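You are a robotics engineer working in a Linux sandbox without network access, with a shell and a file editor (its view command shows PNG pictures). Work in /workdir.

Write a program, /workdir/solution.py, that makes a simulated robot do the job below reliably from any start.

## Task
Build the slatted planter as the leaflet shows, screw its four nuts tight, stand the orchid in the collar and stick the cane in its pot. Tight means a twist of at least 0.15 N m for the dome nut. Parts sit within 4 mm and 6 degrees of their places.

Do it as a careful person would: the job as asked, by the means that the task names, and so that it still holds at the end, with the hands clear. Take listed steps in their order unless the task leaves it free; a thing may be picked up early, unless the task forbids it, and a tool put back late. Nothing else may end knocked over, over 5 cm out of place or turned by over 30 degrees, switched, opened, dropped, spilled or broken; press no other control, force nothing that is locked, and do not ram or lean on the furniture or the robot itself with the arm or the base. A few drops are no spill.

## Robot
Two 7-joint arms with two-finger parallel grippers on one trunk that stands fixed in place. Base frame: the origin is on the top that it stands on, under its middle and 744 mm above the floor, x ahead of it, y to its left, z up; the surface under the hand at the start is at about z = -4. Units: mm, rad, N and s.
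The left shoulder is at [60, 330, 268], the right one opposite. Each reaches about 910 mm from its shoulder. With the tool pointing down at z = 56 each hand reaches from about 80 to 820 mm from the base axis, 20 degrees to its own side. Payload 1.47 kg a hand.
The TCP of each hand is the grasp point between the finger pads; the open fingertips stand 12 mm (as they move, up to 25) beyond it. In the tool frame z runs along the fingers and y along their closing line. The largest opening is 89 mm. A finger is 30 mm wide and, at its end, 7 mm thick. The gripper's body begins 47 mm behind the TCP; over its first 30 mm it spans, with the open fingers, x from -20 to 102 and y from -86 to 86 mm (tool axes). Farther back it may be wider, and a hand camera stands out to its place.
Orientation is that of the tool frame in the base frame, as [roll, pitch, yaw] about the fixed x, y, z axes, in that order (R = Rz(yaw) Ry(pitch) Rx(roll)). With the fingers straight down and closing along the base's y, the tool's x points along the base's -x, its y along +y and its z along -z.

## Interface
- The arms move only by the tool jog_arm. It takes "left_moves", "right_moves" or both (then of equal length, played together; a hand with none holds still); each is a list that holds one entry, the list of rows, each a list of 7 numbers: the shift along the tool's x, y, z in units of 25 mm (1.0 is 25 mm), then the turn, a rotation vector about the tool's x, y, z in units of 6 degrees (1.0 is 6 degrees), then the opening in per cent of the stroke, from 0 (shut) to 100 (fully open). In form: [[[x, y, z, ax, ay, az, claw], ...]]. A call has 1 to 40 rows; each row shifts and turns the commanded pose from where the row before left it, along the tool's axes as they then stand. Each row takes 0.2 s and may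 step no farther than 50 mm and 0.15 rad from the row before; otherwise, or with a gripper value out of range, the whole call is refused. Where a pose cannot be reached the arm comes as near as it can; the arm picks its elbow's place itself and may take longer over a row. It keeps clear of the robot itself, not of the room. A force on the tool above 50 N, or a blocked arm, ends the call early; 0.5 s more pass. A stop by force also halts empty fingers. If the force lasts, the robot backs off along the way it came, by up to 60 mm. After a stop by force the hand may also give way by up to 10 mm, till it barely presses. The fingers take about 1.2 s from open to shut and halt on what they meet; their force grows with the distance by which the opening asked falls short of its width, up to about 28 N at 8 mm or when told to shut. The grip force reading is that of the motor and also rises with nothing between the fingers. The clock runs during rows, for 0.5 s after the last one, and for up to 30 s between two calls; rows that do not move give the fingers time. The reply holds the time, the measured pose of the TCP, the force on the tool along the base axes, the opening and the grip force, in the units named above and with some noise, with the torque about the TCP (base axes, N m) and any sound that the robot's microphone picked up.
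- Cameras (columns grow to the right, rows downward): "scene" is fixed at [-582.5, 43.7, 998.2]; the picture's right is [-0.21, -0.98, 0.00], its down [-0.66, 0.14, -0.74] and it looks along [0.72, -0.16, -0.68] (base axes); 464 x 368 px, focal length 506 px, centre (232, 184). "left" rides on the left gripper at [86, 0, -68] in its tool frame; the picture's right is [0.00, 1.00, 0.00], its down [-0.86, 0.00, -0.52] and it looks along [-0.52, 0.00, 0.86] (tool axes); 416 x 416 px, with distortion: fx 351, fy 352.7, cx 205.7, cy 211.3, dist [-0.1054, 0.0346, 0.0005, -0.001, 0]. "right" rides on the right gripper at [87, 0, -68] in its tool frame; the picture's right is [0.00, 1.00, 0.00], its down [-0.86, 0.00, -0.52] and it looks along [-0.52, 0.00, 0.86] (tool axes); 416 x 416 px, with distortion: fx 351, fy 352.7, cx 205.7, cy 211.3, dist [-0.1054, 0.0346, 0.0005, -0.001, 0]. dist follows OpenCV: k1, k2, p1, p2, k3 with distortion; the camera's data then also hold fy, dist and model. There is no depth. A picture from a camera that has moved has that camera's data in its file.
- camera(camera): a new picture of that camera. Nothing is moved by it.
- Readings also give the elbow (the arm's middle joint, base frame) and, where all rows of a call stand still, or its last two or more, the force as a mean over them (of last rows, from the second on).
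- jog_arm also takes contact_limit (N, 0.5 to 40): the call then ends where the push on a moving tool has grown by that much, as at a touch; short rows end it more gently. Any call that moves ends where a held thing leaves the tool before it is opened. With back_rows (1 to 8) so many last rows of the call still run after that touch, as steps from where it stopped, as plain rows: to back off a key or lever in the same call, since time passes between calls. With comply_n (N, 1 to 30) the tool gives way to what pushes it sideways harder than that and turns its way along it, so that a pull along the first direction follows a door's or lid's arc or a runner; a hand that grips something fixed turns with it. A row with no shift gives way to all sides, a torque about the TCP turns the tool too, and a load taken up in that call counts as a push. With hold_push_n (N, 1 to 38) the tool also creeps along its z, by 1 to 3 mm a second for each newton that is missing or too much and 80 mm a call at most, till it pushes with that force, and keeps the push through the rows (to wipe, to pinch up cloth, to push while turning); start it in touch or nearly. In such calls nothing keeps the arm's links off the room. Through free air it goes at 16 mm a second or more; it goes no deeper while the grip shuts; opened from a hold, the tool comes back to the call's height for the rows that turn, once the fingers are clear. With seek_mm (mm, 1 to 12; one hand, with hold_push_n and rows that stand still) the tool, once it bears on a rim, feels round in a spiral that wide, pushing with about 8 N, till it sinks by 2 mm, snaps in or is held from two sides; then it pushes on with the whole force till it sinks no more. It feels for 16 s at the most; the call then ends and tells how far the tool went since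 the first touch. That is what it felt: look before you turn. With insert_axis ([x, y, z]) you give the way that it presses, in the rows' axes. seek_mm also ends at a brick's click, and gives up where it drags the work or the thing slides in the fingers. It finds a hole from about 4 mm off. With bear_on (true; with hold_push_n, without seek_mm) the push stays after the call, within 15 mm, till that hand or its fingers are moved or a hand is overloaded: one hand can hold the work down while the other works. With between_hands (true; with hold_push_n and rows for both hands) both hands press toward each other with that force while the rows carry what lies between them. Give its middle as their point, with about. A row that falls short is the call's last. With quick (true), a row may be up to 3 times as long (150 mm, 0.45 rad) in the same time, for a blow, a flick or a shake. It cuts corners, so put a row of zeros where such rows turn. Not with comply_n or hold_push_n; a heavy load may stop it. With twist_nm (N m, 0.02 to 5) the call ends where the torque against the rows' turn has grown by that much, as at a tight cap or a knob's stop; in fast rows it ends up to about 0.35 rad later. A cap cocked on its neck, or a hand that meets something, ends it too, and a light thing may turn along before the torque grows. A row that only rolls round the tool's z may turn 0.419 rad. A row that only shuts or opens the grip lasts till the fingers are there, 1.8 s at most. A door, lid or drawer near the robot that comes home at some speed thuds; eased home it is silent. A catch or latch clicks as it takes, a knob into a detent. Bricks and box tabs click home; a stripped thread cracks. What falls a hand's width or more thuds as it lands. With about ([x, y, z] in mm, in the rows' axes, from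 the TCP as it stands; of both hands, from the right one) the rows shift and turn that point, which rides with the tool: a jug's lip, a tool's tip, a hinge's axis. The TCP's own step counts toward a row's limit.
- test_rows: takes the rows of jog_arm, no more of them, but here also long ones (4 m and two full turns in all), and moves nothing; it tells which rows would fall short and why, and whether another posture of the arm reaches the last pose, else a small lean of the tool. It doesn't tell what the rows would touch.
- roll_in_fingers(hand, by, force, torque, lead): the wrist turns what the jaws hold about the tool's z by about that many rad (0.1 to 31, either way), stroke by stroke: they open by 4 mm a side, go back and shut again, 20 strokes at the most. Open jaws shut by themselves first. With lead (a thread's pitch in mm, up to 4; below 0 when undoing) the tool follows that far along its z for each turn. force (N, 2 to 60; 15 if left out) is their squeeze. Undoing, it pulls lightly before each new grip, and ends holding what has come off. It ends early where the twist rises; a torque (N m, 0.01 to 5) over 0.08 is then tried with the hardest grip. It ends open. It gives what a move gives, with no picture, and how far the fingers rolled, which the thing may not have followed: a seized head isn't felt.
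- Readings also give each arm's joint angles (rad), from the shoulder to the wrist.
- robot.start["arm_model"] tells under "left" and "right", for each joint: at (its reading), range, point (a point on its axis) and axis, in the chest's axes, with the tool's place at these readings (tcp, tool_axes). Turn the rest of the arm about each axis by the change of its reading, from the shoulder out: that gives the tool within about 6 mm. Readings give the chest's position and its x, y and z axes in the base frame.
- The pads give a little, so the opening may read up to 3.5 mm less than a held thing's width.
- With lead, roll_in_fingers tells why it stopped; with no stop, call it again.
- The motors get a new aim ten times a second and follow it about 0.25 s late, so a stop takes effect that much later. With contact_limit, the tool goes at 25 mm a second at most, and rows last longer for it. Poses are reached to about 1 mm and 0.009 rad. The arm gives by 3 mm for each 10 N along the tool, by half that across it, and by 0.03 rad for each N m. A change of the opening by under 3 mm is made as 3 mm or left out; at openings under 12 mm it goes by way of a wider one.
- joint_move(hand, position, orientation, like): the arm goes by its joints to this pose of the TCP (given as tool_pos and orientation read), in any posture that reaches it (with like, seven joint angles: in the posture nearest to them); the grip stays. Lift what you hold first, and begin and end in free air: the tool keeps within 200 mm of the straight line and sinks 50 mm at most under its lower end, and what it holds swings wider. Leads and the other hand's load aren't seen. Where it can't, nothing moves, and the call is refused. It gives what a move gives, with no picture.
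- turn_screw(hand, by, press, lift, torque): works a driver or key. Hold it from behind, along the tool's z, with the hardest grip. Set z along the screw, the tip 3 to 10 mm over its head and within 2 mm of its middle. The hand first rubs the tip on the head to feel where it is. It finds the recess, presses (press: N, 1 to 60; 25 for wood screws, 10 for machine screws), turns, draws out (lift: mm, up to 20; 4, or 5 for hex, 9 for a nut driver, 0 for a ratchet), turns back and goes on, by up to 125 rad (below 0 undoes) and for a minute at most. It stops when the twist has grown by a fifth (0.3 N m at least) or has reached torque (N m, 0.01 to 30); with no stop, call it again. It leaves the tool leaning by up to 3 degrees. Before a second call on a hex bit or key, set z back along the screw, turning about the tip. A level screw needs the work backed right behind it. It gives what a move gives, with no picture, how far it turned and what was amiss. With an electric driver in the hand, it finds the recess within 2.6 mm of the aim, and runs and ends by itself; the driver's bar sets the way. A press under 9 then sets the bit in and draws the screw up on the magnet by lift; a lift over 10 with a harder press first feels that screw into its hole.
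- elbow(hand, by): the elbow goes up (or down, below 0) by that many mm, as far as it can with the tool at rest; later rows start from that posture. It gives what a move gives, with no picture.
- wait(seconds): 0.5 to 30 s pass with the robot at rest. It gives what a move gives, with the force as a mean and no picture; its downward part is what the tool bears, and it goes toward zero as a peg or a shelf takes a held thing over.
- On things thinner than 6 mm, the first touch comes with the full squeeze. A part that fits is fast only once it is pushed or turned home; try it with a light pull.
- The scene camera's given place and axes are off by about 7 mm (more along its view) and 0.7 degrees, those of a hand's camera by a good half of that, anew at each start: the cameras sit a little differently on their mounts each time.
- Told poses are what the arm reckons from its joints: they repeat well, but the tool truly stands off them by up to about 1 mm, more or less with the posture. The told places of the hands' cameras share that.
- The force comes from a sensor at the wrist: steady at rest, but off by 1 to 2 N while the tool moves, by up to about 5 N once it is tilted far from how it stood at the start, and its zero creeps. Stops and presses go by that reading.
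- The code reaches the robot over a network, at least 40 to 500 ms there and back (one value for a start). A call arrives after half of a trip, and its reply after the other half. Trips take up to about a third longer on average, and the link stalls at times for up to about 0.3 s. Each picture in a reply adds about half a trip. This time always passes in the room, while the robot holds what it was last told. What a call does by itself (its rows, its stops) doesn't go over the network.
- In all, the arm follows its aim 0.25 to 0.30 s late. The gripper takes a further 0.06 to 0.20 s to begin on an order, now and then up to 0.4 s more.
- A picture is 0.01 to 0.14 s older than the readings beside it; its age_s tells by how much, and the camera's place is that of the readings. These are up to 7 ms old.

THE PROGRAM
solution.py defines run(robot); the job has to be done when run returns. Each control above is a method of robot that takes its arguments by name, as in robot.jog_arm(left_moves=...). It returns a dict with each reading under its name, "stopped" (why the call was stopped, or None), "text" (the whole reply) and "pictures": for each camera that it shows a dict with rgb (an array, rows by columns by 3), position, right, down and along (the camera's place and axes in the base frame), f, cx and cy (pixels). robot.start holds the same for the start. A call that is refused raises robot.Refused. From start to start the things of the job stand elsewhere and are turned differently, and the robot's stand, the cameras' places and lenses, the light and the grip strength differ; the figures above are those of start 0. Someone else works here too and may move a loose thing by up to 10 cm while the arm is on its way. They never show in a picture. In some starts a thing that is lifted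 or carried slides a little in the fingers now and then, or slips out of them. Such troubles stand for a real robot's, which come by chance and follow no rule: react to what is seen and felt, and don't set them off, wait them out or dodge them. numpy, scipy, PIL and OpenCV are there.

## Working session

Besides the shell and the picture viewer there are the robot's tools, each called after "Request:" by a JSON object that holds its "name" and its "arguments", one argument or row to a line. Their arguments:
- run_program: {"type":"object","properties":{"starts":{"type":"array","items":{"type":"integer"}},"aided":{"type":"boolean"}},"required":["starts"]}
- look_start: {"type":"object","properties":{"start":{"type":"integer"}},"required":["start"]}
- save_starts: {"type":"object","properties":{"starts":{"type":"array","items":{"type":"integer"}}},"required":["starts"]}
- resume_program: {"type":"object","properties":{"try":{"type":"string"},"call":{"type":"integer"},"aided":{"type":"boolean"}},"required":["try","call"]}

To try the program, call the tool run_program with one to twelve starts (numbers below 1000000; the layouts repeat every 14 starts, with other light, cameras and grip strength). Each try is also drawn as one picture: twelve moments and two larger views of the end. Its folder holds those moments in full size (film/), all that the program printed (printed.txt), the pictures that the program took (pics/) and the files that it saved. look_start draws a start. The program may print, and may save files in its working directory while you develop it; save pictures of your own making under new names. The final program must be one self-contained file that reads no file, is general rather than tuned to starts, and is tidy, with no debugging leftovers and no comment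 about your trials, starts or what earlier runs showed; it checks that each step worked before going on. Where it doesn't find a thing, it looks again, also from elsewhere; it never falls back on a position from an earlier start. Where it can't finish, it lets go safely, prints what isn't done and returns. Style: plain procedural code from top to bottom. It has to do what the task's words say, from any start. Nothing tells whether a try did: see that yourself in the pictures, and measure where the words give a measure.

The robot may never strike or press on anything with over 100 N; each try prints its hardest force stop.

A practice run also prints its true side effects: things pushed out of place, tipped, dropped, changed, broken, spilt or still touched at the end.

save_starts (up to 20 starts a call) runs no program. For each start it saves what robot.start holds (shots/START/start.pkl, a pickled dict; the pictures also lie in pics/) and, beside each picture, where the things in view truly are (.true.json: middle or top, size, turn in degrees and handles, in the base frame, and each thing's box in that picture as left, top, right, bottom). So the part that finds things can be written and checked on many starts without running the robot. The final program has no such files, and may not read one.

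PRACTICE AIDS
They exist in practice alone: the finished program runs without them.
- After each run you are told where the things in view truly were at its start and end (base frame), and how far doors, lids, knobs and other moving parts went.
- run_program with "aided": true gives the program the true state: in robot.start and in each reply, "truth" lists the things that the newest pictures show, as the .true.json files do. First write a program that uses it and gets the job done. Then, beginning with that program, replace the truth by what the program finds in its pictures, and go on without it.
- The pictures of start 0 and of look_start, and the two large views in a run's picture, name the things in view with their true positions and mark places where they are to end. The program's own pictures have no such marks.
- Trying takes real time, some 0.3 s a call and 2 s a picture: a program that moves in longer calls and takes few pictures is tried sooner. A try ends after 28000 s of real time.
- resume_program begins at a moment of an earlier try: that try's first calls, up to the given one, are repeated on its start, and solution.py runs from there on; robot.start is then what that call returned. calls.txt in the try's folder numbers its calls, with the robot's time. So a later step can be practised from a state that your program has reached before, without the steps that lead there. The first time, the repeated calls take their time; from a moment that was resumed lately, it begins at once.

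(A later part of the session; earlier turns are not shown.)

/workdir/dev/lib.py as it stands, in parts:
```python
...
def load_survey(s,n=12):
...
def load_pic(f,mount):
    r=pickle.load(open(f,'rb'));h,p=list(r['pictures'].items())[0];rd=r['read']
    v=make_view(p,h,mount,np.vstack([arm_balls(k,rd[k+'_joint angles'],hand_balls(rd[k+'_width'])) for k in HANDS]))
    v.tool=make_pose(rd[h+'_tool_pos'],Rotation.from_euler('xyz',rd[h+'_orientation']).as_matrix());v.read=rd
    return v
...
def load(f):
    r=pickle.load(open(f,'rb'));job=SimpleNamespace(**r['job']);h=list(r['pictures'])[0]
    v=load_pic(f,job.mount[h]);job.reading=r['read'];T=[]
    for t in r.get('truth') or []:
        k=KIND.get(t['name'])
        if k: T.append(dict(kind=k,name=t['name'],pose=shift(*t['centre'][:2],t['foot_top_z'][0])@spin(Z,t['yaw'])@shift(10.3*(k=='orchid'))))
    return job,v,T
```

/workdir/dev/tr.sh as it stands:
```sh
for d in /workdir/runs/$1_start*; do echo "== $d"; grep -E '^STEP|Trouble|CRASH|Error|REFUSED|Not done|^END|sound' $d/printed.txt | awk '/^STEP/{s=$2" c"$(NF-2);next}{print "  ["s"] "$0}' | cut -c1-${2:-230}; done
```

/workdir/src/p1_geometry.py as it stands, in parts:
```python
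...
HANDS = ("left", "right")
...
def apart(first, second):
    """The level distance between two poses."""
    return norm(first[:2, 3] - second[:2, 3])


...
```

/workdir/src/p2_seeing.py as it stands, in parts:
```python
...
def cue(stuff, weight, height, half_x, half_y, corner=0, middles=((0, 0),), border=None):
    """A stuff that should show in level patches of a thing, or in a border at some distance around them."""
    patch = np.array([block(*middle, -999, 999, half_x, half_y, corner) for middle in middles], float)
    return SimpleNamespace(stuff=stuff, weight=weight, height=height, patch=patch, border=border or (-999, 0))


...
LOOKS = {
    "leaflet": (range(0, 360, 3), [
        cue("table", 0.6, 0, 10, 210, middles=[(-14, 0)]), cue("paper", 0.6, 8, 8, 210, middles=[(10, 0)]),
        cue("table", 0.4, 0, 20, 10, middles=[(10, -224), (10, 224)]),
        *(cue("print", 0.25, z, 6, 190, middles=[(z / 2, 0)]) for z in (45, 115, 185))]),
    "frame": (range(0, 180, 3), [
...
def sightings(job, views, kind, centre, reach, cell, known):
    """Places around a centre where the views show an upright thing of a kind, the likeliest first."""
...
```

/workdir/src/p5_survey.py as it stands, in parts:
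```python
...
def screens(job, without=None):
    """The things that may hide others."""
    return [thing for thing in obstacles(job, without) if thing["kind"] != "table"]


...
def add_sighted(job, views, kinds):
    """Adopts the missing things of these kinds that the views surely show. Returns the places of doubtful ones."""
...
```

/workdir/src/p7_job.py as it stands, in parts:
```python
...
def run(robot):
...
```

```bash
cd /workdir && cut -c1-200 runs/013_start3/printed.txt | grep -v "glide err\|travel err" | head -120
```

```text
STEP 11 a nut call 228 real 1s
  best_hold 2.26 left (568.0 504.0 -3.3 h0.0 t0.0) pick 1.14 grasp (0.0 0.0 27.8 h-150.0 t0.0) [0.1s]
  #229 476s jog_a l [537.  175.9 192.7] F [-0.6, 0.0, -0.6] M [-0.01, -0.09, 0.02] q7 -1.628 w 59.9 0.1 q    
  #230 478s joint l [568.5 504.6 110. ] F [-0.4, 0.6, -0.3] M [-0.07, -0.06, -0.01] q7 0.192 w 59.9 0.1 q [-0.34  0.36  0.    1.93  0.    0.85  0.19]   
  #231 pic
  fit nut (566.8 504.3 -3.4 h0.0 t0.0) d[-1.16  0.29 -0.07 -0.   -0.    0.  ] share 0.91 [0.1s]
  #232 480s jog_a l [568.2 504.5 109.5] F [-0.4, 0.5, -0.3] M [-0.05, -0.06, 0.0] q7 0.192 w 36.1 0.1 q    
  #233 482s jog_a l [566.8 504.8  54.2] F [-0.6, 0.2, -0.2] M [-0.01, -0.08, -0.01] q7 0.188 w 36.1 0.0 q    
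  #234 484s jog_a l [566.7 504.1  24.4] F [-0.7, 0.3, -0.5] M [-0.04, -0.11, -0.01] q7 0.188 w 36.1 0.1 q  {'contact_limit': 5}  
  #235 486s jog_a l [566.7 504.1  24.4] F [-0.6, 0.4, -0.4] M [-0.03, -0.08, 0.0] q7 0.188 w 21.3 27.4 q    
  #236 488s jog_a l [567.1 504.1  69.8] F [-0.5, 0.4, -0.7] M [-0.04, -0.07, -0.01] q7 0.188 w 21.3 28.6 q    
  #237 490s joint l [538.  193.9 156.5] F [-0.5, 0.1, -0.9] M [0.0, -0.05, 0.0] q7 -1.37 w 21.3 28.2 q [ 0.25  0.17  0.03  2.04 -0.01  0.93 -1.37]   
  #238 pic
  fit nut (538.4 193.7 128.8 h-124.8 t0.3) d[-0.23  0.37  0.03  0.01 -0.04 -0.  ] share 0.91 [0.1s]
  fit frame (478.7 141.7 -2.4 h175.3 t0.1) d[-0.96  0.41  0.65  0.    0.07  0.03] share 0.86 [0.5s]
  #239 492s jog_a l [538.6 192.8 132.9] F [-0.2, 0.0, -0.6] M [0.01, -0.02, -0.01] q7 -1.367 w 21.3 27.6 q    
  #240 494s jog_a l [539.  193.5 129.1] F [0.1, 1.1, 1.4] M [0.01, -0.04, 0.0] q7 -1.365 w 21.3 27.6 q  {'contact_limit': 3}  
  #241 496s jog_a l [537.7 193.  126.1] F [-0.6, 0.4, -0.1] M [-0.02, -0.06, -0.02] q7 -1.365 w 21.3 27.9 q  {'contact_limit': 3} STOP stopped in row 4 (left hand): the force on the tool changed by as
  #242 498s jog_a r [ 145.4 -648.7  429.5] F [-0.4, 0.1, 0.2] M [-0.03, -0.08, -0.02] q7 0.068 w 0.0 22.7 q    
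  #243 501s joint r [ 556.6 -549.1  308.8] F [-0.6, 0.3, 0.4] M [-0.03, -0.06, 0.03] q7 -0.485 w 0.0 22.7 q [-0.34 -0.14 -0.01  2.19 -0.54  0.59 -0.48]   
  #244 504s joint r [393.6  72.5 175.4] F [-0.1, -0.7, 0.3] M [0.0, -0.01, 0.0] q7 -1.019 w 0.0 22.5 q [ 0.41  0.16  0.15  2.48 -1.05 -0.51 -1.02]   
  #245 507s jog_a r [417.5 133.3 120.6] F [-0.1, -0.7, 0.3] M [0.02, 0.01, 0.02] q7 -1.297 w 0.0 22.6 q    
  #246 509s jog_a r [417.3 133.3 113. ] F [-0.3, -0.9, 1.3] M [-0.02, 0.0, -0.01] q7 -1.319 w 0.0 22.7 q  {'contact_limit': 3} STOP stopped in row 9 (right hand): the force on the tool changed by as m
  #247 510s jog_a r [417.5 133.4 113. ] F [-0.2, -0.6, 3.0] M [-0.01, -0.02, -0.02] q7 -1.323 w 0.0 22.4 q    
  #248 511s jog_a r [417.5 133.4 113. ] F [-0.5, -1.4, 4.7] M [0.0, 0.01, 0.01] q7 -1.325 w 0.0 23.1 q    
  #249 512s jog_a r [417.5 133.5 113. ] F [-1.1, -1.8, 6.3] M [-0.02, 0.0, -0.02] q7 -1.326 w 0.0 22.9 q    
  #250 513s jog_a r [417.5 133.5 112.9] F [-2.1, -3.3, 9.6] M [-0.04, 0.01, -0.03] q7 -1.33 w 0.0 22.5 q    
  #251 514s jog_a l [538.6 193.  125.9] F [0.3, 0.3, -0.3] M [0.0, 0.0, 0.0] q7 -1.874 w 21.3 28.0 q  {'twist_nm': 0.1}  
  #252 515s jog_a l [538.6 193.  125.9] F [-0.2, 0.2, -0.3] M [-0.01, -0.03, 0.01] q7 -1.874 w 35.6 0.0 q    
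  #253 518s jog_a l [538.6 193.6 126.1] F [-0.4, 0.1, 0.1] M [0.0, -0.08, 0.0] q7 1.712 w 35.6 0.0 q    
  #254 519s jog_a l [538.5 193.5 126.3] F [-0.5, -0.1, 0.3] M [0.02, -0.05, 0.01] q7 1.71 w 22.7 27.9 q    
  #255 522s jog_a l [537.9 192.7 125.4] F [-3.9, -0.2, 3.2] M [-0.08, -0.08, 0.02] q7 -1.88 w 22.7 27.8 q  {'twist_nm': 0.1}  
  #256 524s jog_a l [537.9 192.7 125.5] F [-0.5, 0.2, -0.4] M [0.0, -0.07, -0.01] q7 -1.883 w 35.6 0.1 q    
  #257 527s jog_a l [538.5 193.5 125.3] F [-0.6, 0.1, -0.2] M [0.0, -0.1, -0.02] q7 1.717 w 35.6 0.1 q    
  #258 528s jog_a l [538.2 193.2 125.5] F [-1.3, 0.3, 0.0] M [-0.03, -0.05, -0.01] q7 1.716 w 22.7 27.8 q    
  #259 532s jog_a l [538.3 193.2 124.8] F [-1.0, 0.4, 2.2] M [0.02, -0.06, 0.02] q7 -1.876 w 22.7 27.8 q  {'twist_nm': 0.1}  
  #260 533s jog_a l [538.1 193.4 123.9] F [-0.5, 0.1, -0.3] M [0.0, -0.07, -0.01] q7 -1.868 w 35.6 0.0 q    
  #261 536s jog_a l [537.9 193.1 124.3] F [-0.3, 0.6, -0.3] M [-0.07, -0.04, -0.01] q7 1.717 w 35.6 0.0 q    
  #262 538s jog_a l [538.4 193.4 124.4] F [0.2, -0.1, -0.2] M [0.04, -0.08, 0.0] q7 1.709 w 21.3 28.0 q    
  #263 540s jog_a l [538.4 193.3 123.7] F [-1.0, 0.3, 2.8] M [0.05, -0.05, -0.03] q7 -1.873 w 21.3 27.6 q  {'twist_nm': 0.1}  
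  #264 542s jog_a l [538.4 193.3 122.8] F [-0.3, -0.1, 0.0] M [0.03, -0.03, -0.01] q7 -1.874 w 35.6 0.1 q    
  #265 544s jog_a l [538.1 193.  122.4] F [-0.5, 0.2, 0.0] M [-0.02, -0.08, 0.0] q7 1.71 w 35.6 0.0 q    
  #266 546s jog_a l [538.4 192.9 122.6] F [0.8, 0.1, -0.2] M [-0.04, -0.05, 0.01] q7 1.709 w 22.7 28.1 q    
  #267 549s jog_a l [538.7 193.6 122.1] F [2.3, 2.0, -0.1] M [-0.01, -0.14, 0.01] q7 -1.878 w 22.7 27.5 q  {'twist_nm': 0.1}  
  #268 550s jog_a l [538.4 192.9 122.4] F [-0.5, 0.2, -0.2] M [-0.02, -0.07, -0.01] q7 -1.876 w 35.6 0.0 q    
  #269 553s jog_a l [538.2 192.5 121.5] F [-0.4, -0.4, -0.1] M [0.04, -0.03, -0.01] q7 1.712 w 35.6 0.2 q    
  #270 554s jog_a l [538.5 192.9 121.5] F [1.0, 0.2, -0.6] M [0.0, -0.05, -0.01] q7 1.71 w 22.7 27.6 q    
  #271 557s jog_a l [538.6 193.5 120.9] F [2.3, 0.5, -0.1] M [0.01, -0.07, 0.01] q7 -1.873 w 22.7 27.9 q  {'twist_nm': 0.1}  
  #272 558s jog_a l [538.5 193.4 120.2] F [-0.5, 0.1, -0.4] M [-0.01, -0.06, -0.01] q7 -1.878 w 35.6 0.1 q    
  #273 561s jog_a l [538.6 193.3 120.8] F [-0.3, 0.0, -0.4] M [0.02, -0.04, -0.01] q7 1.707 w 35.6 0.0 q    
  #274 563s jog_a l [538.6 193.5 120.6] F [-0.4, 0.3, -0.3] M [0.01, -0.08, 0.01] q7 1.709 w 21.3 27.7 q    
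  #275 566s jog_a l [538.5 193.3 120. ] F [-1.0, 0.1, -0.2] M [-0.01, -0.05, -0.03] q7 -1.871 w 21.3 27.8 q  {'twist_nm': 0.1}  
  #276 567s jog_a l [538.5 193.3 120. ] F [-0.2, -0.1, -0.4] M [0.03, -0.02, -0.01] q7 -1.871 w 35.6 0.1 q    
  #277 570s jog_a l [537.8 192.5 120.8] F [-0.5, -0.2, -0.2] M [0.04, -0.06, -0.01] q7 1.716 w 35.6 0.1 q    
  #278 571s jog_a l [538.2 192.6 120.9] F [1.4, -1.8, -0.2] M [0.0, -0.06, 0.01] q7 1.712 w 22.7 27.9 q    
  #279 574s jog_a l [539.1 194.1 120.2] F [0.2, 3.0, 1.4] M [0.02, -0.06, 0.01] q7 -1.876 w 22.7 28.2 q  {'twist_nm': 0.1}  
  #280 575s jog_a l [538.3 193.2 119.7] F [-0.4, 0.1, -0.7] M [0.01, -0.06, -0.01] q7 -1.871 w 35.6 0.1 q    
  #281 578s jog_a l [538.3 193.7 119.1] F [-0.4, 0.1, -0.4] M [0.01, -0.04, -0.01] q7 1.714 w 35.6 0.1 q    
  #282 580s jog_a l [538.5 193.4 119.4] F [0.1, 0.1, -0.7] M [-0.02, -0.02, 0.0] q7 1.712 w 22.7 27.7 q    
  #283 583s jog_a l [538.  193.6 119.5] F [-0.2, -0.1, -2.0] M [0.0, -0.13, -0.04] q7 -1.868 w 22.7 28.4 q  {'twist_nm': 0.1}  
  #284 585s jog_a l [538.6 192.7 120.3] F [-0.2, 0.6, -0.2] M [-0.07, -0.02, -0.01] q7 -1.873 w 35.6 0.1 q    
  #285 588s jog_a l [537.9 193.4 120.1] F [0.0, 0.4, -0.3] M [-0.05, 0.02, 0.0] q7 1.716 w 35.6 0.0 q    
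  #286 590s jog_a l [538.4 192.9 120.7] F [-0.4, 0.5, -0.4] M [-0.05, -0.11, -0.01] q7 1.717 w 21.3 28.1 q    
  #287 593s jog_a l [538.7 193.4 120.3] F [2.3, 1.2, -0.4] M [0.04, -0.04, 0.0] q7 -1.869 w 21.3 28.3 q  {'twist_nm': 0.1}  
  #288 594s jog_a l [538.6 192.9 120.5] F [0.1, 0.0, -0.7] M [0.01, 0.01, -0.01] q7 -1.874 w 35.6 0.0 q    
  #289 597s jog_a l [538.2 193.2 120.8] F [-0.4, 0.3, -0.2] M [-0.01, -0.06, -0.01] q7 1.721 w 35.6 0.0 q    
  #290 599s jog_a l [538.7 192.9 120.8] F [0.9, 0.0, -0.4] M [-0.02, -0.02, 0.01] q7 1.71 w 22.7 27.9 q    
  #291 602s jog_a l [538.7 193.1 120.2] F [-0.2, 0.4, -0.5] M [-0.07, -0.02, -0.02] q7 -1.868 w 22.7 28.0 q  {'twist_nm': 0.1}  
  #292 603s jog_a l [538.7 193.1 120.3] F [0.0, 0.4, -0.5] M [-0.05, 0.0, -0.01] q7 -1.868 w 35.6 0.0 q    
  #293 606s jog_a l [538.2 192.4 120.9] F [-0.1, 0.1, 0.0] M [0.0, -0.02, -0.01] q7 1.716 w 35.6 0.1 q    
  #294 607s jog_a l [538.4 192.8 120.1] F [1.4, 0.4, 0.0] M [-0.05, 0.0, -0.01] q7 1.705 w 22.7 28.2 q    
  #295 608s jog_a l [538.  192.7 120. ] F [-0.6, 0.6, -0.4] M [-0.02, -0.06, -0.15] q7 1.009 w 21.3 28.0 q  {'twist_nm': 0.1} STOP stopped in row 3 (left hand): the torque grew by the amount asked; th
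  #296 612s jog_a l [538.3 192.5 120. ] F [0.1, 0.1, -0.2] M [-0.05, 0.0, -0.06] q7 0.836 w 21.3 28.1 q  {'twist_nm': 0.25} STOP stopped in row 8 (left hand): the torque grew by the amount asked; the 
  #297 614s jog_a l [538.3 192.5 119.9] F [-0.1, 0.1, -0.2] M [-0.01, -0.02, -0.01] q7 0.836 w 35.6 0.0 q    
  #298 615s jog_a l [538.6 192.1 205.4] F [-0.6, 0.0, 0.0] M [0.0, -0.09, -0.01] q7 0.855 w 35.6 0.2 q    
  #299 616s jog_a r [418.2 134.2 122.6] F [0.1, -0.7, 0.4] M [-0.01, 0.03, 0.02] q7 -1.304 w 0.0 23.5 q    
  #300 618s jog_a r [391.7  73.8 177. ] F [0.0, -0.8, 0.3] M [0.03, 0.02, 0.01] q7 -1.047 w 0.0 22.5 q    
TRUTH [(' frame', [477.0, 143.0, 49.0], 175.0, 0), ('orchid', [529.0, -214.0, 100.0], 62.0, 0), ('d cane', [392.0, -232.0, 66.0], -89.0, 3), ('me nut', [672.0, 443.0, 6.0], 96.0, 0), ('me nut', [493.0
END real 906s calls 300
                                                                                                                                                                                                        
```

```bash
cd /workdir && bash dev/tr.sh 015 170; grep -n "joint" runs/015_start20/printed.txt | tail -22 | sed 's/F \[.*q \[/q [/' | cut -c1-150
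```

```text
== /workdir/runs/015_start14
  [16 c293] END real 1036s calls 314
== /workdir/runs/015_start15
  [8 c216]   REFUSED joint_move {'hand': 'right', 'position': array([ 405.88, -659.86,  569.96]), 'orientation': array([-1.6 ,  0.39, -1.84]), 'like': array([ 0.02, -0.8 
  [8 c216] Trouble with a slat of layer 4: it found no way there; nothing moved
  [8 c245]   REFUSED joint_move {'hand': 'right', 'position': array([ 497.39, -374.81,  416.53]), 'orientation': array([-1.85,  0.07, -1.47]), 'like': array([ 0.59, -0.82
  [8 c245] Trouble with a slat of layer 4: it found no way there; nothing moved
  [8 c245]   REFUSED joint_move {'hand': 'right', 'position': array([ 610.15, -311.21,  526.65]), 'orientation': array([-1.76,  0.2 , -1.46]), 'like': array([ 0.7 , -0.38
  [8 c245] Trouble with a slat of layer 4: it found no way there; nothing moved
  [8 c245]   REFUSED joint_move {'hand': 'right', 'position': array([ 610.11, -110.18,  496.67]), 'orientation': array([-1.92, -0.17, -0.92]), 'like': array([ 0.76, -0.23
  [8 c245] Trouble with a slat of layer 4: it found no way there; nothing moved
  [8 c245]   REFUSED joint_move {'hand': 'right', 'position': array([ 610.11, -110.18,  496.67]), 'orientation': array([-1.92, -0.17, -0.92]), 'like': array([ 0.76, -0.23
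  [8 c245] Trouble with clearing the hands: it found no way there; nothing moved
  [8 c245] Not done: a slat of layer 4, a slat of layer 5, a slat of layer 5, the orchid, the cane
  [8 c245] END real 741s calls 258
== /workdir/runs/015_start16
  [16 c278] Trouble with the cane: stopped in row 6 (right hand): the held thing left the tool; the commanded pose is now the measured one
  [16 c311] Trouble with the cane: the cane could not be fetched
  [16 c351] Trouble with the cane: the cane could not be fetched
  [16 c391] Trouble with the cane: the cane could not be fetched
  [16 c391] Not done: the cane
  [16 c391] END real 1098s calls 410
== /workdir/runs/015_start17
  [2 c81] Trouble with a slat of layer 1: the fingers did not close on the slat
  [16 c328] END real 1128s calls 355
== /workdir/runs/015_start18
  [10 c248]   REFUSED joint_move {'hand': 'left', 'position': array([ 115.98, -108.18,  107.31]), 'orientation': array([ 3.14,  0.26, -1.2 ]), 'like': array([ 1.1 ,  0.27
  [10 c248] Trouble with a slat of layer 5: it found no way there; nothing moved
  [10 c248]   REFUSED joint_move {'hand': 'right', 'position': array([146.34, 216.63, 363.22]), 'orientation': array([ 3.14, -0.21,  2.09]), 'like': array([ 1.2 ,  0.13, 
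  [10 c276]   REFUSED joint_move {'hand': 'left', 'position': array([ 118.98, -111.18,  107.31]), 'orientation': array([-3.14,  0.26, -1.2 ]), 'like': array([ 1.01,  0.29
  [10 c276] Trouble with a slat of layer 5: it found no way there; nothing moved
  [10 c276]   REFUSED joint_move {'hand': 'right', 'position': array([149.34, 213.63, 363.22]), 'orientation': array([-3.14, -0.21,  2.09]), 'like': array([ 1.17,  0.13, 
  [10 c303]   REFUSED joint_move {'hand': 'left', 'position': array([ 118.98, -111.18,  107.31]), 'orientation': array([-3.14,  0.26, -1.2 ]), 'like': array([ 1.01,  0.29
  [10 c303] Trouble with a slat of layer 5: it found no way there; nothing moved
  [10 c303]   REFUSED joint_move {'hand': 'right', 'position': array([149.34, 213.63, 363.22]), 'orientation': array([-3.14, -0.21,  2.09]), 'like': array([ 1.17,  0.13, 
  [10 c330]   REFUSED joint_move {'hand': 'left', 'position': array([ 118.98, -111.18,  107.31]), 'orientation': array([-3.14,  0.26, -1.2 ]), 'like': array([ 1.01,  0.29
  [10 c330] Trouble with a slat of layer 5: it found no way there; nothing moved
  [10 c330] Not done: a slat of layer 5, the orchid, the cane
  [10 c330] END real 897s calls 335
== /workdir/runs/015_start19
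  [8 c211]   REFUSED joint_move {'hand': 'right', 'position': array([369.8 , -90.94, 280.  ]), 'orientation': array([-3.14, -0.52, -1.55]), 'like': array([ 0.7 ,  0.01,  
  [8 c211] Trouble with a slat of layer 4: it found no way there; nothing moved
  [16 c340] END real 1023s calls 362
== /workdir/runs/015_start20
  [1 c62]   REFUSED joint_move {'hand': 'left', 'position': array([ 271.04, -258.1 ,  151.24]), 'orientation': array([-3.14,  0.  ,  3.08]), 'like': array([ 1.12,  0.6 , 
  [1 c62] Trouble with a slat of layer 1: it found no way there; nothing moved
  [1 c62] Trouble with a slat of layer 1: the left arm has no clear way
  [1 c62]   REFUSED joint_move {'hand': 'left', 'position': array([-158.57, -267.63,  360.04]), 'orientation': array([-3.14, -0.21, -2.09]), 'like': array([ 2.56,  0.64, 
  [1 c62] Trouble with a slat of layer 1: the left arm has no clear way
  [1 c62] Trouble with a slat of layer 1: the left arm has no clear way
  [1 c62] Trouble with clearing the hands: the left arm has no clear way
  [1 c62] Not done: a slat of layer 1, a slat of layer 1, a slat of layer 2, a slat of layer 2, a slat of layer 3, a slat of layer 3, a slat of layer 4, a slat of layer 4
  [1 c62] END real 493s calls 127
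== /workdir/runs/015_start21
  [8 c200]   REFUSED joint_move {'hand': 'left', 'position': array([ 232.05, -302.06,  112.44]), 'orientation': array([-3.14,  0.  , -0.1 ]), 'like': array([ 0.86,  0.88,
  [8 c200] Trouble with a slat of layer 4: it found no way there; nothing moved
  [8 c242]   REFUSED joint_move {'hand': 'right', 'position': array([ 499.94, -255.63,  351.22]), 'orientation': array([-2.14, -0.67, -0.82]), 'like': array([ 0.72, -0.67
  [8 c242] Trouble with a slat of layer 4: it found no way there; nothing moved
  [8 c242]   REFUSED joint_move {'hand': 'right', 'position': array([ 575.04, -193.1 ,  356.18]), 'orientation': array([-2.09, -0.38, -1.08]), 'like': array([ 0.87, -0.27
  [8 c242] Trouble with a slat of layer 4: it found no way there; nothing moved
  [8 c242]   REFUSED joint_move {'hand': 'right', 'position': array([ 575.04, -193.1 ,  356.18]), 'orientation': array([-2.09, -0.38, -1.08]), 'like': array([ 0.87, -0.27
  [8 c242] Trouble with a slat of layer 4: it found no way there; nothing moved
  [8 c242]   REFUSED joint_move {'hand': 'right', 'position': array([ 575.04, -193.1 ,  356.18]), 'orientation': array([-2.09, -0.38, -1.08]), 'like': array([ 0.87, -0.27
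  [8 c242] Trouble with clearing the hands: it found no way there; nothing moved
  [8 c242] Not done: a slat of layer 4, a slat of layer 5, a slat of layer 5, the orchid, the cane
  [8 c242] END real 734s calls 255
== /workdir/runs/015_start22
  [8 c197]   REFUSED joint_move {'hand': 'right', 'position': array([ 547.5 , -196.32,  314.82]), 'orientation': array([-2.55,  0.87, -2.01]), 'like': array([ 0.72, -0.33
  [8 c197] Trouble with a slat of layer 4: it found no way there; nothing moved
  [8 c197]   REFUSED joint_move {'hand': 'right', 'position': array([565.69, -22.93, 326.72]), 'orientation': array([-2.25,  0.57, -1.38]), 'like': array([ 0.95, -0.03, -
  [8 c197] Trouble with a slat of layer 4: it found no way there; nothing moved
  [8 c197]   REFUSED joint_move {'hand': 'right', 'position': array([565.69, -22.93, 326.72]), 'orientation': array([-2.25,  0.57, -1.38]), 'like': array([ 0.95, -0.03, -
  [8 c197] Trouble with a slat of layer 4: it found no way there; nothing moved
  [8 c197]   REFUSED joint_move {'hand': 'right', 'position': array([565.69, -22.93, 326.72]), 'orientation': array([-2.25,  0.57, -1.38]), 'like': array([ 0.95, -0.03, -
  [8 c197] Trouble with a slat of layer 4: it found no way there; nothing moved
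  [8 c197]   REFUSED joint_move {'hand': 'right', 'position': array([565.69, -22.93, 326.72]), 'orientation': array([-2.25,  0.57, -1.38]), 'like': array([ 0.95, -0.03, -
  [8 c197] Trouble with clearing the hands: it found no way there; nothing moved
  [8 c197] Not done: a slat of layer 4, a slat of layer 5, a slat of layer 5, the orchid, the cane
  [8 c197] END real 598s calls 210
== /workdir/runs/015_start23
  [1 c58] Trouble with a slat of layer 1: stopped in row 10 (right hand): the force on the tool changed by as much as was asked; the commanded pose now lies on the row's 
  [1 c58]   REFUSED joint_move {'hand': 'right', 'position': array([162.05, 160.9 , 294.27]), 'orientation': array([-3.14,  0.21, -2.09]), 'like': array([ 1.65, -0.08, -0
  [15 c314] Trouble with the orchid: stopped in row 12 (right hand): the force on the tool changed by as much as was asked; the commanded pose now lies on the row's line,
  [15 c314]   REFUSED joint_move {'hand': 'right', 'position': array([162.05, 160.9 , 294.27]), 'orientation': array([-3.14,  0.21, -2.09]), 'like': array([ 1.65, -0.08, 
  [16 c370] END real 1141s calls 392
== /workdir/runs/015_start24
  [8 c216] Trouble with a slat of layer 4: the arm fell short
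  [8 c216]   REFUSED joint_move {'hand': 'right', 'position': array([135.37, 142.66, 363.62]), 'orientation': array([ 3.14, -0.21,  2.62]), 'like': array([ 1.34, -0.05, -
  [8 c216]   REFUSED joint_move {'hand': 'left', 'position': array([ 135.37, -136.66,  363.62]), 'orientation': array([-3.14, -0.21, -2.62]), 'like': array([ 1.37, -0.07,
  [8 c216]   REFUSED joint_move {'hand': 'right', 'position': array([132.37, 142.66, 363.62]), 'orientation': array([-3.14, -0.21,  2.62]), 'like': array([ 1.34, -0.05, -
  [8 c276] Trouble with a slat of layer 4: the arm fell short
  [8 c276]   REFUSED joint_move {'hand': 'left', 'position': array([ 135.37, -136.66,  363.62]), 'orientation': array([-3.14, -0.21, -2.62]), 'like': array([ 1.37, -0.07,
  [8 c276]   REFUSED joint_move {'hand': 'right', 'position': array([132.37, 142.66, 363.62]), 'orientation': array([-3.14, -0.21,  2.62]), 'like': array([ 1.34, -0.05, -
  [8 c276]   REFUSED joint_move {'hand': 'right', 'position': array([132.37, 142.66, 363.62]), 'orientation': array([-3.14, -0.21,  2.62]), 'like': array([ 1.34, -0.05, -
  [8 c330] Trouble with a slat of layer 4: the arm fell short
  [8 c330]   REFUSED joint_move {'hand': 'left', 'position': array([ 135.37, -136.66,  363.62]), 'orientation': array([-3.14, -0.21, -2.62]), 'like': array([ 1.37, -0.07,
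  [8 c330]   REFUSED joint_move {'hand': 'right', 'position': array([135.37, 145.66, 363.62]), 'orientation': array([-3.14, -0.21,  2.62]), 'like': array([ 1.31, -0.04,  
  [8 c436] Trouble with a slat of layer 4: the arm fell short
  [8 c436] Not done: a slat of layer 4, a slat of layer 5, a slat of layer 5, the orchid, the cane
  [8 c436] END real 1236s calls 448
== /workdir/runs/015_start25
  [4 c122] Trouble with a slat of layer 2: stopped in row 9 (right hand): the force on the tool changed by as much as was asked; the commanded pose now lies on the row's 
  [8 c239]   REFUSED joint_move {'hand': 'right', 'position': array([ 501.55, -340.2 ,  322.98]), 'orientation': array([-2.09, -0.36, -1.14]), 'like': array([ 0.53, -0.66
  [8 c239] Trouble with a slat of layer 4: it found no way there; nothing moved
  [8 c239]   REFUSED joint_move {'hand': 'right', 'position': array([ 621.83, -213.05,  420.92]), 'orientation': array([-1.96, -0.  , -1.2 ]), 'like': array([ 0.72, -0.24
  [8 c239] Trouble with a slat of layer 4: it found no way there; nothing moved
  [8 c239]   REFUSED joint_move {'hand': 'right', 'position': array([606.4 , -56.92, 407.44]), 'orientation': array([-2.11, -0.26, -0.68]), 'like': array([ 0.77, -0.1 , -
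  [8 c239] Trouble with a slat of layer 4: it found no way there; nothing moved
  [8 c239]   REFUSED joint_move {'hand': 'right', 'position': array([606.4 , -56.92, 407.44]), 'orientation': array([-2.11, -0.26, -0.68]), 'like': array([ 0.77, -0.1 , -
  [8 c239] Trouble with a slat of layer 4: it found no way there; nothing moved
  [8 c239]   REFUSED joint_move {'hand': 'right', 'position': array([606.4 , -56.92, 407.44]), 'orientation': array([-2.11, -0.26, -0.68]), 'like': array([ 0.77, -0.1 , -
  [8 c239] Trouble with clearing the hands: it found no way there; nothing moved
  [8 c239] Not done: a slat of layer 4, a slat of layer 5, a slat of layer 5, the orchid, the cane
  [8 c239] END real 689s calls 252
238:  #97 208s joint r [161.6 102.4 360.1] q [ 1.06 -0.24  0.18  1.95  0.2   1.29 -0.9 ]   
241:  #99 212s joint r [652.    4.9 361.4] q [ 0.52  0.69 -0.01  0.74  0.01  1.5  -0.01]   
244:  #101 214s joint r [ 557.4 -169.7  439.2] q [ 0.28  0.16 -0.02  1.25  0.09  1.64  0.8 ]   
245:  #102 216s joint r [ 577.1 -268.9  291.7] q [ 0.06  0.13 -0.04  1.71  0.22  1.3   1.54]   
248:  #104 220s joint r [359.9 270.5 360.8] q [ 1.06  0.62  0.11  0.85 -0.08  1.46  0.09]   
251:  #106 224s joint r [431.2  -3.5 292.3] q [0.35 0.03 0.29 1.84 0.21 1.26 1.62]   
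254:  #108 226s joint r [ 464.7 -439.1  367.8] q [-0.39 -0.2   0.09  1.85  0.08  1.49  0.84]   
255:  #109 229s joint r [ 146.8 -648.9  430.1] q [-1.12 -0.44 -0.13  1.88 -0.06  1.7   0.07]   
257:  #110 232s joint r [ 254.9 -365.2  293.1] q [-0.02 -0.84 -0.01  2.5  -0.12  1.66 -0.55]   
260:  #112 235s joint r [  55.6 -709.5  293.2] q [-1.36 -0.16 -0.2   2.   -0.03  1.51  0.02]   
263:  #114 237s joint r [ 147.  -648.   430.7] q [-1.11 -0.44 -0.13  1.88 -0.06  1.7   0.07]   
265:  #115 240s joint l [529.4 372.7 396.1] q [-0.18  0.06  0.07  1.48  0.04  1.66  0.55]   
266:  #116 242s joint l [ 345.4 -191.3  292.8] q [0.95 0.55 0.07 1.1  0.14 1.6  1.01]   
269:  #118 245s joint l [444.3 137.6 439.9] q [ 1.06  0.01 -0.7   1.41  0.18  1.84  0.99]   
270:  #119 248s joint l [ 62.  169.  724.3] q [ 0.46 -0.66 -0.16  1.23  0.94  2.23 -0.51]   
271:  #120 251s joint l [-331.5   34.8  439.8] q [-0.14 -1.31  0.44  1.04  1.64  2.6  -2.01]   
272:  #121 253s joint l [-113.7 -192.1  292.9] q [-0.58 -1.61  0.71  1.34  1.61  2.33 -1.96]   
276:  #123 282s joint l [-173.2   90.   583.2] q [ 0.76 -0.81  0.57  1.42  0.68  2.02 -1.59]   
277:  #124 284s joint l [-231.8   13.7  439.6] q [ 1.92 -0.05  0.49  1.49 -0.18  1.76 -1.29]   
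278:  #125 285s joint l [-314.7  -76.5  292.7] q [ 2.24  0.32  0.19  1.45 -0.26  1.45 -1.2 ]   
281:  #127 288s joint l [-315.   -76.2  440.8] q [ 2.33  0.58  0.21  0.61 -0.34  2.03 -1.3 ]   
282:  REFUSED joint_move {'hand': 'left', 'position': array([-158.57, -267.63,  360.04]), 'orientation': array([-3.14, -0.21, -2.09]), 'like': array([
```

```bash
cd /workdir/dev && cat t23.py t29.py; ls ../runs/015_start24 | head -30; python3 -c "
import pickle
r=pickle.load(open('../runs/015_start24/v0004.pkl','rb'))
for t in r['truth']: print(t)
" | head -8
```

```text
from lib import *
for s in map(int,sys.argv[1:]):
    job,views,T=load_survey(s);job.things=[];job.built=[];job.empty=[]
    add_sighted(job,views,['leaflet']);out=[ 'leaflet %.2f'%job.things[-1]['score'] if job.things else 'noleaf']
    for kind in list(STOCK)[1:]:
        F=sightings(job,views,kind,np.array([250,0]),950,STOCK[kind][1],screens(job))
        tr=[f for f in F if any(t['kind']==kind and apart(t['pose'],f['pose'])<20 for t in T)]
        fa=[f for f in F if not any(f is t for t in tr)]
        out.append('%s %s(%d/%d) | %s;'%(kind,' '.join('%.2f'%f['score'] for f in tr[-3:]),len(tr),sum(t['kind']==kind for t in T),' '.join('%.2f'%f['score'] for f in fa[:3])))
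        for f in tr:
            if kind=='orchid': turn_orchid(job,views,f,screens(job))
        job.things+=tr
    print(s,*out,flush=True)
from lib import *
D=pickle.load(open('/tmp/orch.pkl','rb'));R=[]
for f,job,v,o,dist in D:
    c=tint(job,v);light,red,yellow=np.moveaxis(c,-1,0)
    A=np.arange(-180,180,2);poses=np.array([o['pose']@spin(Z,a) for a in A])
    def sc(img,pts,default):
        u=project(v,np.array([apply(p,pts) for p in poses]));m=sample(v.free.astype(np.float32),u)
        return (sample(img.astype(np.float32),u)*m+(1-m)*default).mean(1)
    fl=[(x+dx,y,z+dz) for x,y,z in FLOWERS for dx in(-7,0,7) for dz in(-7,0,7)]
    lv=[(x,y*h,z) for x,z,h in np.vstack(LEAVES) if h>5 for y in(-.8,0,.8)]
    tb=likeness('table',c);leaf=likeness('leaf',c);wood=likeness('wood',c)
    mag=red-yellow;blob=cv2.GaussianBlur(mag,(0,0),max(.6,700/dist))-cv2.GaussianBlur(mag,(0,0),3500/dist)
    S=dict(paper=sc(likeness('paper',c),fl,.3),nt=sc(1-tb,fl,.7),leaf=sc(leaf,lv,.5),nw=sc(1-wood,lv,1),
      pink=sc(ramp(blob,0,.15)*(yellow<0),[(x,y-3,z) for x,y,z in FLOWERS],.3))
    R.append((f[-12:],dist,S))
pickle.dump(R,open('/tmp/orchS.pkl','wb'))
for W in (dict(paper=1,leaf=1),dict(leaf=1),dict(nt=1,leaf=1),dict(pink=1),dict(pink=1,leaf=1),dict(nt=1,leaf=1,pink=1),dict(nt=.5,leaf=1,pink=.5)):
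    E=np.array([A[np.argmax(sum(np.roll(sum(w*S[k] for k,w in W.items()),s) for s in(-1,0,1)))] for f,d,S in R]);d=np.array([r[1] for r in R])
    print(W,'near',E[d<330],'far bad',(abs(E[d>=330])>8).sum(),'of',(d>=330).sum())
print([(r[0],int(r[1]),int(e)) for r,e in zip(R,E) if abs(e)>8])
calls.txt
film
film.png
pics
printed.txt
solution.py
state00.pkl
state01.pkl
state02.pkl
state03.pkl
state04.pkl
state05.pkl
state06.pkl
state07.pkl
state08.pkl
v0004.pkl
v0006.pkl
v0008.pkl
v0010.pkl
v0012.pkl
v0014.pkl
v0016.pkl
v0018.pkl
v0020.pkl
v0022.pkl
v0024.pkl
v0026.pkl
v0029.pkl
v0031.pkl
v0033.pkl
{'name': 'planter frame', 'centre': [328.0, -191.0, 47.0], 'size': [148.0, 148.0, 105.0], 'yaw': 176.0, 'tilt': 0, 'foot_top_z': [-6.0, 100.0]}
{'name': 'dark slat', 'centre': [346.0, -52.0, 1.0], 'size': [148.0, 18.0, 14.0], 'yaw': -5.0, 'tilt': 0, 'foot_top_z': [-6.0, 8.0]}
{'name': 'dark slat', 'centre': [485.0, -183.0, 1.0], 'size': [148.0, 18.0, 14.0], 'yaw': 90.0, 'tilt': 0, 'foot_top_z': [-6.0, 8.0]}
{'name': 'pale slat', 'centre': [310.0, -301.0, 1.0], 'size': [148.0, 18.0, 14.0], 'yaw': -3.0, 'tilt': 0, 'foot_top_z': [-6.0, 8.0]}
{'name': 'pale slat', 'centre': [350.0, -369.0, 1.0], 'size': [148.0, 18.0, 14.0], 'yaw': 177.0, 'tilt': 0, 'foot_top_z': [-6.0, 8.0]}
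{'name': 'dark slat', 'centre': [383.0, 85.0, 1.0], 'size': [148.0, 18.0, 14.0], 'yaw': -13.0, 'tilt': 0, 'foot_top_z': [-6.0, 8.0]}
{'name': 'dark slat', 'centre': [479.0, 244.0, 1.0], 'size': [148.0, 18.0, 14.0], 'yaw': -83.0, 'tilt': 0, 'foot_top_z': [-6.0, 8.0]}
{'name': 'pale slat', 'centre': [313.0, -625.0, 1.0], 'size': [148.0, 18.0, 14.0], 'yaw': 3.0, 'tilt': 0, 'foot_top_z': [-6.0, 8.0]}
```

```bash
cd /workdir/dev && cat >> lib.py <<'EOF'
def load_sweep(run,n=12):
    if run.isdigit(): 
        job,views,T=load_survey(int(run));job.things=[];job.built=[];return job,views,T
    fs=sorted(glob.glob(f'/workdir/runs/{run}/v*.pkl'))
    st=pickle.load(open(f'/workdir/runs/{run}/state01.pkl','rb'))[0]
    job=SimpleNamespace(table=-4.,mount={h:np.zeros(6) for h in HANDS},table_colour=st['table_colour'],things=[],built=[])
    views=[load_pic(f,np.zeros(6)) for f in fs[:n]]
    return job,views,st['things']
EOF
cat > t31.py <<'EOF'
import lib
from lib import *
base=LOOKS['orchid']
V={'old':base,
 'a':(range(0,180,10),[cue("dark",0.2,5,22,22,22),cue("dark",0.2,50,24,24,24),cue("dark",0.3,92,27,27,27),cue("leaf",0.4,114,12,8,middles=[(-43,0),(43,0)]),cue("table",0.2,0,27,27,27,border=(20,60))]),
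 'b':(range(0,180,10),[cue("dark",0.15,5,22,22,22),cue("dark",0.2,50,24,24,24),cue("dark",0.45,92,20,26,20),cue("leaf",0.6,114,12,8,middles=[(-43,0),(43,0)]),cue("table",0.15,0,27,27,27,border=(20,60))]),
}
for s in sys.argv[1:]:
    job,views,T=load_sweep(s)
    add_sighted(job,views,['leaflet','frame','holder']);out=[]
    for k,v in V.items():
        LOOKS['orchid']=v
        F=sightings(job,views,'orchid',np.array([250,0]),950,4,screens(job))
        tr=[f for f in F if any(t['kind']=='orchid' and apart(t['pose'],f['pose'])<20 for t in T)]
        fa=[f for f in F if not any(f is t for t in tr)]
        out.append('%s %s e%s | %s;'%(k,' '.join('%.2f'%f['score'] for f in tr[:1]),' '.join('%.0f'%apart(t['pose'],f['pose']) for f in tr[:1] for t in T if t['kind']=='orchid'),' '.join('%.2f'%f['score'] for f in fa[:2])))
    print(s,[t['kind'][:2] for t in job.things],*out,flush=True)
EOF
(python3 t31.py 0 1 2 3 4 5 6 7 8 9 10 11 12 13 > /tmp/a.txt & python3 t31.py $(for i in $(seq 14 25); do echo 015_start$i; done) > /tmp/b.txt; wait); cat /tmp/a.txt /tmp/b.txt | sed "s/\['wa', 'le', 'fr', 'ca', 'ho'\]//"
```

```text
0  old 0.72 e5 | 0.41 0.41; a 0.74 e1 | ; b 0.71 e1 | ;
1  old 0.81 e5 | 0.43 0.43; a 0.81 e5 | ; b 0.80 e5 | ;
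2  old 0.71 e3 | 0.39 0.37; a 0.73 e3 | ; b 0.72 e3 | ;
3  old 0.85 e4 | 0.45 0.44; a 0.86 e4 | ; b 0.86 e4 | ;
4 ['wa', 'le', 'fr'] old 0.83 e10 | 0.43 0.40; a 0.80 e4 | ; b 0.75 e4 | ;
5  old 0.72 e0 | 0.40 0.38; a 0.75 e0 | ; b 0.74 e0 | ;
6  old 0.78 e4 | 0.43 0.41; a 0.78 e4 | ; b 0.77 e4 | ;
7  old 0.76 e5 | 0.40 0.38; a 0.80 e5 | ; b 0.79 e5 | ;
8  old 0.89 e3 | 0.45 0.44; a 0.89 e3 | ; b 0.88 e3 | ;
9  old 0.84 e3 | 0.41; a 0.82 e5 | ; b 0.79 e3 | 0.53;
10  old 0.65 e1 | 0.46 0.44; a 0.69 e5 | ; b 0.68 e5 | ;
11  old 0.79 e6 | 0.44 0.41; a 0.80 e6 | ; b 0.80 e6 | ;
12  old 0.81 e5 | 0.39 0.38; a 0.80 e8 | ; b 0.77 e10 | ;
13  old 0.76 e5 | 0.43 0.42; a 0.80 e5 | ; b 0.78 e5 | ;
015_start14 ['wa', 'le', 'fr'] old 0.71 e13 | 0.45 0.44; a 0.72 e12 | ; b 0.67 e13 | ;
015_start15  old 0.80 e0 | 0.42 0.41; a 0.79 e0 | ; b 0.77 e0 | ;
015_start16  old 0.70 e4 | 0.42 0.41; a 0.74 e4 | ; b 0.73 e4 | ;
015_start17  old 0.84 e0 | 0.45 0.44; a 0.85 e0 | ; b 0.84 e0 | ;
015_start18  old 0.80 e8 | 0.47 0.39; a 0.65 e16 | ; b  e | 0.56;
015_start19  old 0.75 e0 | 0.48 0.46; a 0.80 e0 | ; b 0.79 e0 | ;
015_start20  old 0.76 e0 | 0.44 0.43; a 0.80 e0 | ; b 0.81 e0 | ;
015_start21  old 0.72 e0 | 0.44 0.39; a 0.73 e0 | ; b 0.72 e0 | ;
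015_start22  old 0.88 e4 | 0.46 0.45; a 0.88 e4 | ; b 0.88 e4 | ;
015_start23  old 0.82 e6 | 0.42 0.39; a 0.84 e9 | ; b 0.83 e9 | ;
015_start24  old 0.49 e9 | 0.39 0.38; a 0.47 e9 | ; b 0.41 e13 | ;
015_start25  old 0.72 e6 | 0.37; a 0.71 e4 | ; b 0.69 e4 | ;
```

```bash
cd /workdir && python3 - <<'EOF'
import glob,re,collections,numpy as np
D=collections.defaultdict(list)
for f in glob.glob('runs/015_start*/printed.txt'):
    step=0
    for l in open(f):
        if l.startswith('STEP'): step=int(l.split()[1])
        m=re.match(r'\s+fit (\w+) \((\S+) (\S+) (\S+) h\S+ t\S+\) d\[(.*)\] share (\S+)',l)
        if m and step:
            z=float(m[4]);k=m[1];d=np.array(m[5].split(),float)
            where='table' if z<12 else 'hand' if z>(115 if k!='cane' else 130) else 'placed'
            D[k,where].append((float(m[6]),*abs(d)))
np.set_printoptions(precision=2,suppress=True,linewidth=200)
for k,v in sorted(D.items()):
    v=np.array(v);print(k,len(v),'share',np.percentile(v[:,0],[0,5,25,50,90]),'d95',np.percentile(v[:,1:],95,axis=0))
EOF
```

```text
('cane', 'hand') 8 share [0.71 0.73 0.83 0.86 0.93] d95 [2.4  2.63 0.59 1.16 1.38 0.  ]
('cane', 'placed') 4 share [0.73 0.75 0.82 0.85 0.95] d95 [0.49 0.72 0.44 0.8  1.37 0.  ]
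('cane', 'table') 29 share [0.88 0.92 0.95 0.97 0.97] d95 [0.61 1.12 0.09 5.61 2.26 0.  ]
('frame', 'table') 251 share [0.   0.06 0.85 0.9  0.96] d95 [1.29 1.29 0.94 0.09 0.07 0.46]
('holder', 'table') 29 share [0.84 0.85 0.87 0.88 0.92] d95 [1.08 1.72 0.56 0.01 0.01 3.24]
('orchid', 'hand') 5 share [0.69 0.69 0.71 0.71 0.77] d95 [1.08 0.49 0.75 0.25 0.74 0.  ]
('orchid', 'placed') 5 share [0.82 0.82 0.84 0.87 0.9 ] d95 [0.87 0.16 1.05 0.12 0.51 0.  ]
('orchid', 'table') 9 share [0.69 0.72 0.81 0.84 0.91] d95 [1.45 2.12 0.33 0.03 0.04 0.08]
('slat', 'hand') 98 share [0.52 0.9  0.94 0.97 1.  ] d95 [0.78 1.31 1.47 0.08 1.05 0.6 ]
('slat', 'placed') 94 share [0.76 0.88 0.92 0.97 1.  ] d95 [0.6  0.2  0.78 0.13 0.62 0.13]
('slat', 'table') 109 share [0.93 0.98 0.99 1.   1.  ] d95 [3.73 3.98 1.29 0.   0.02 1.53]
```

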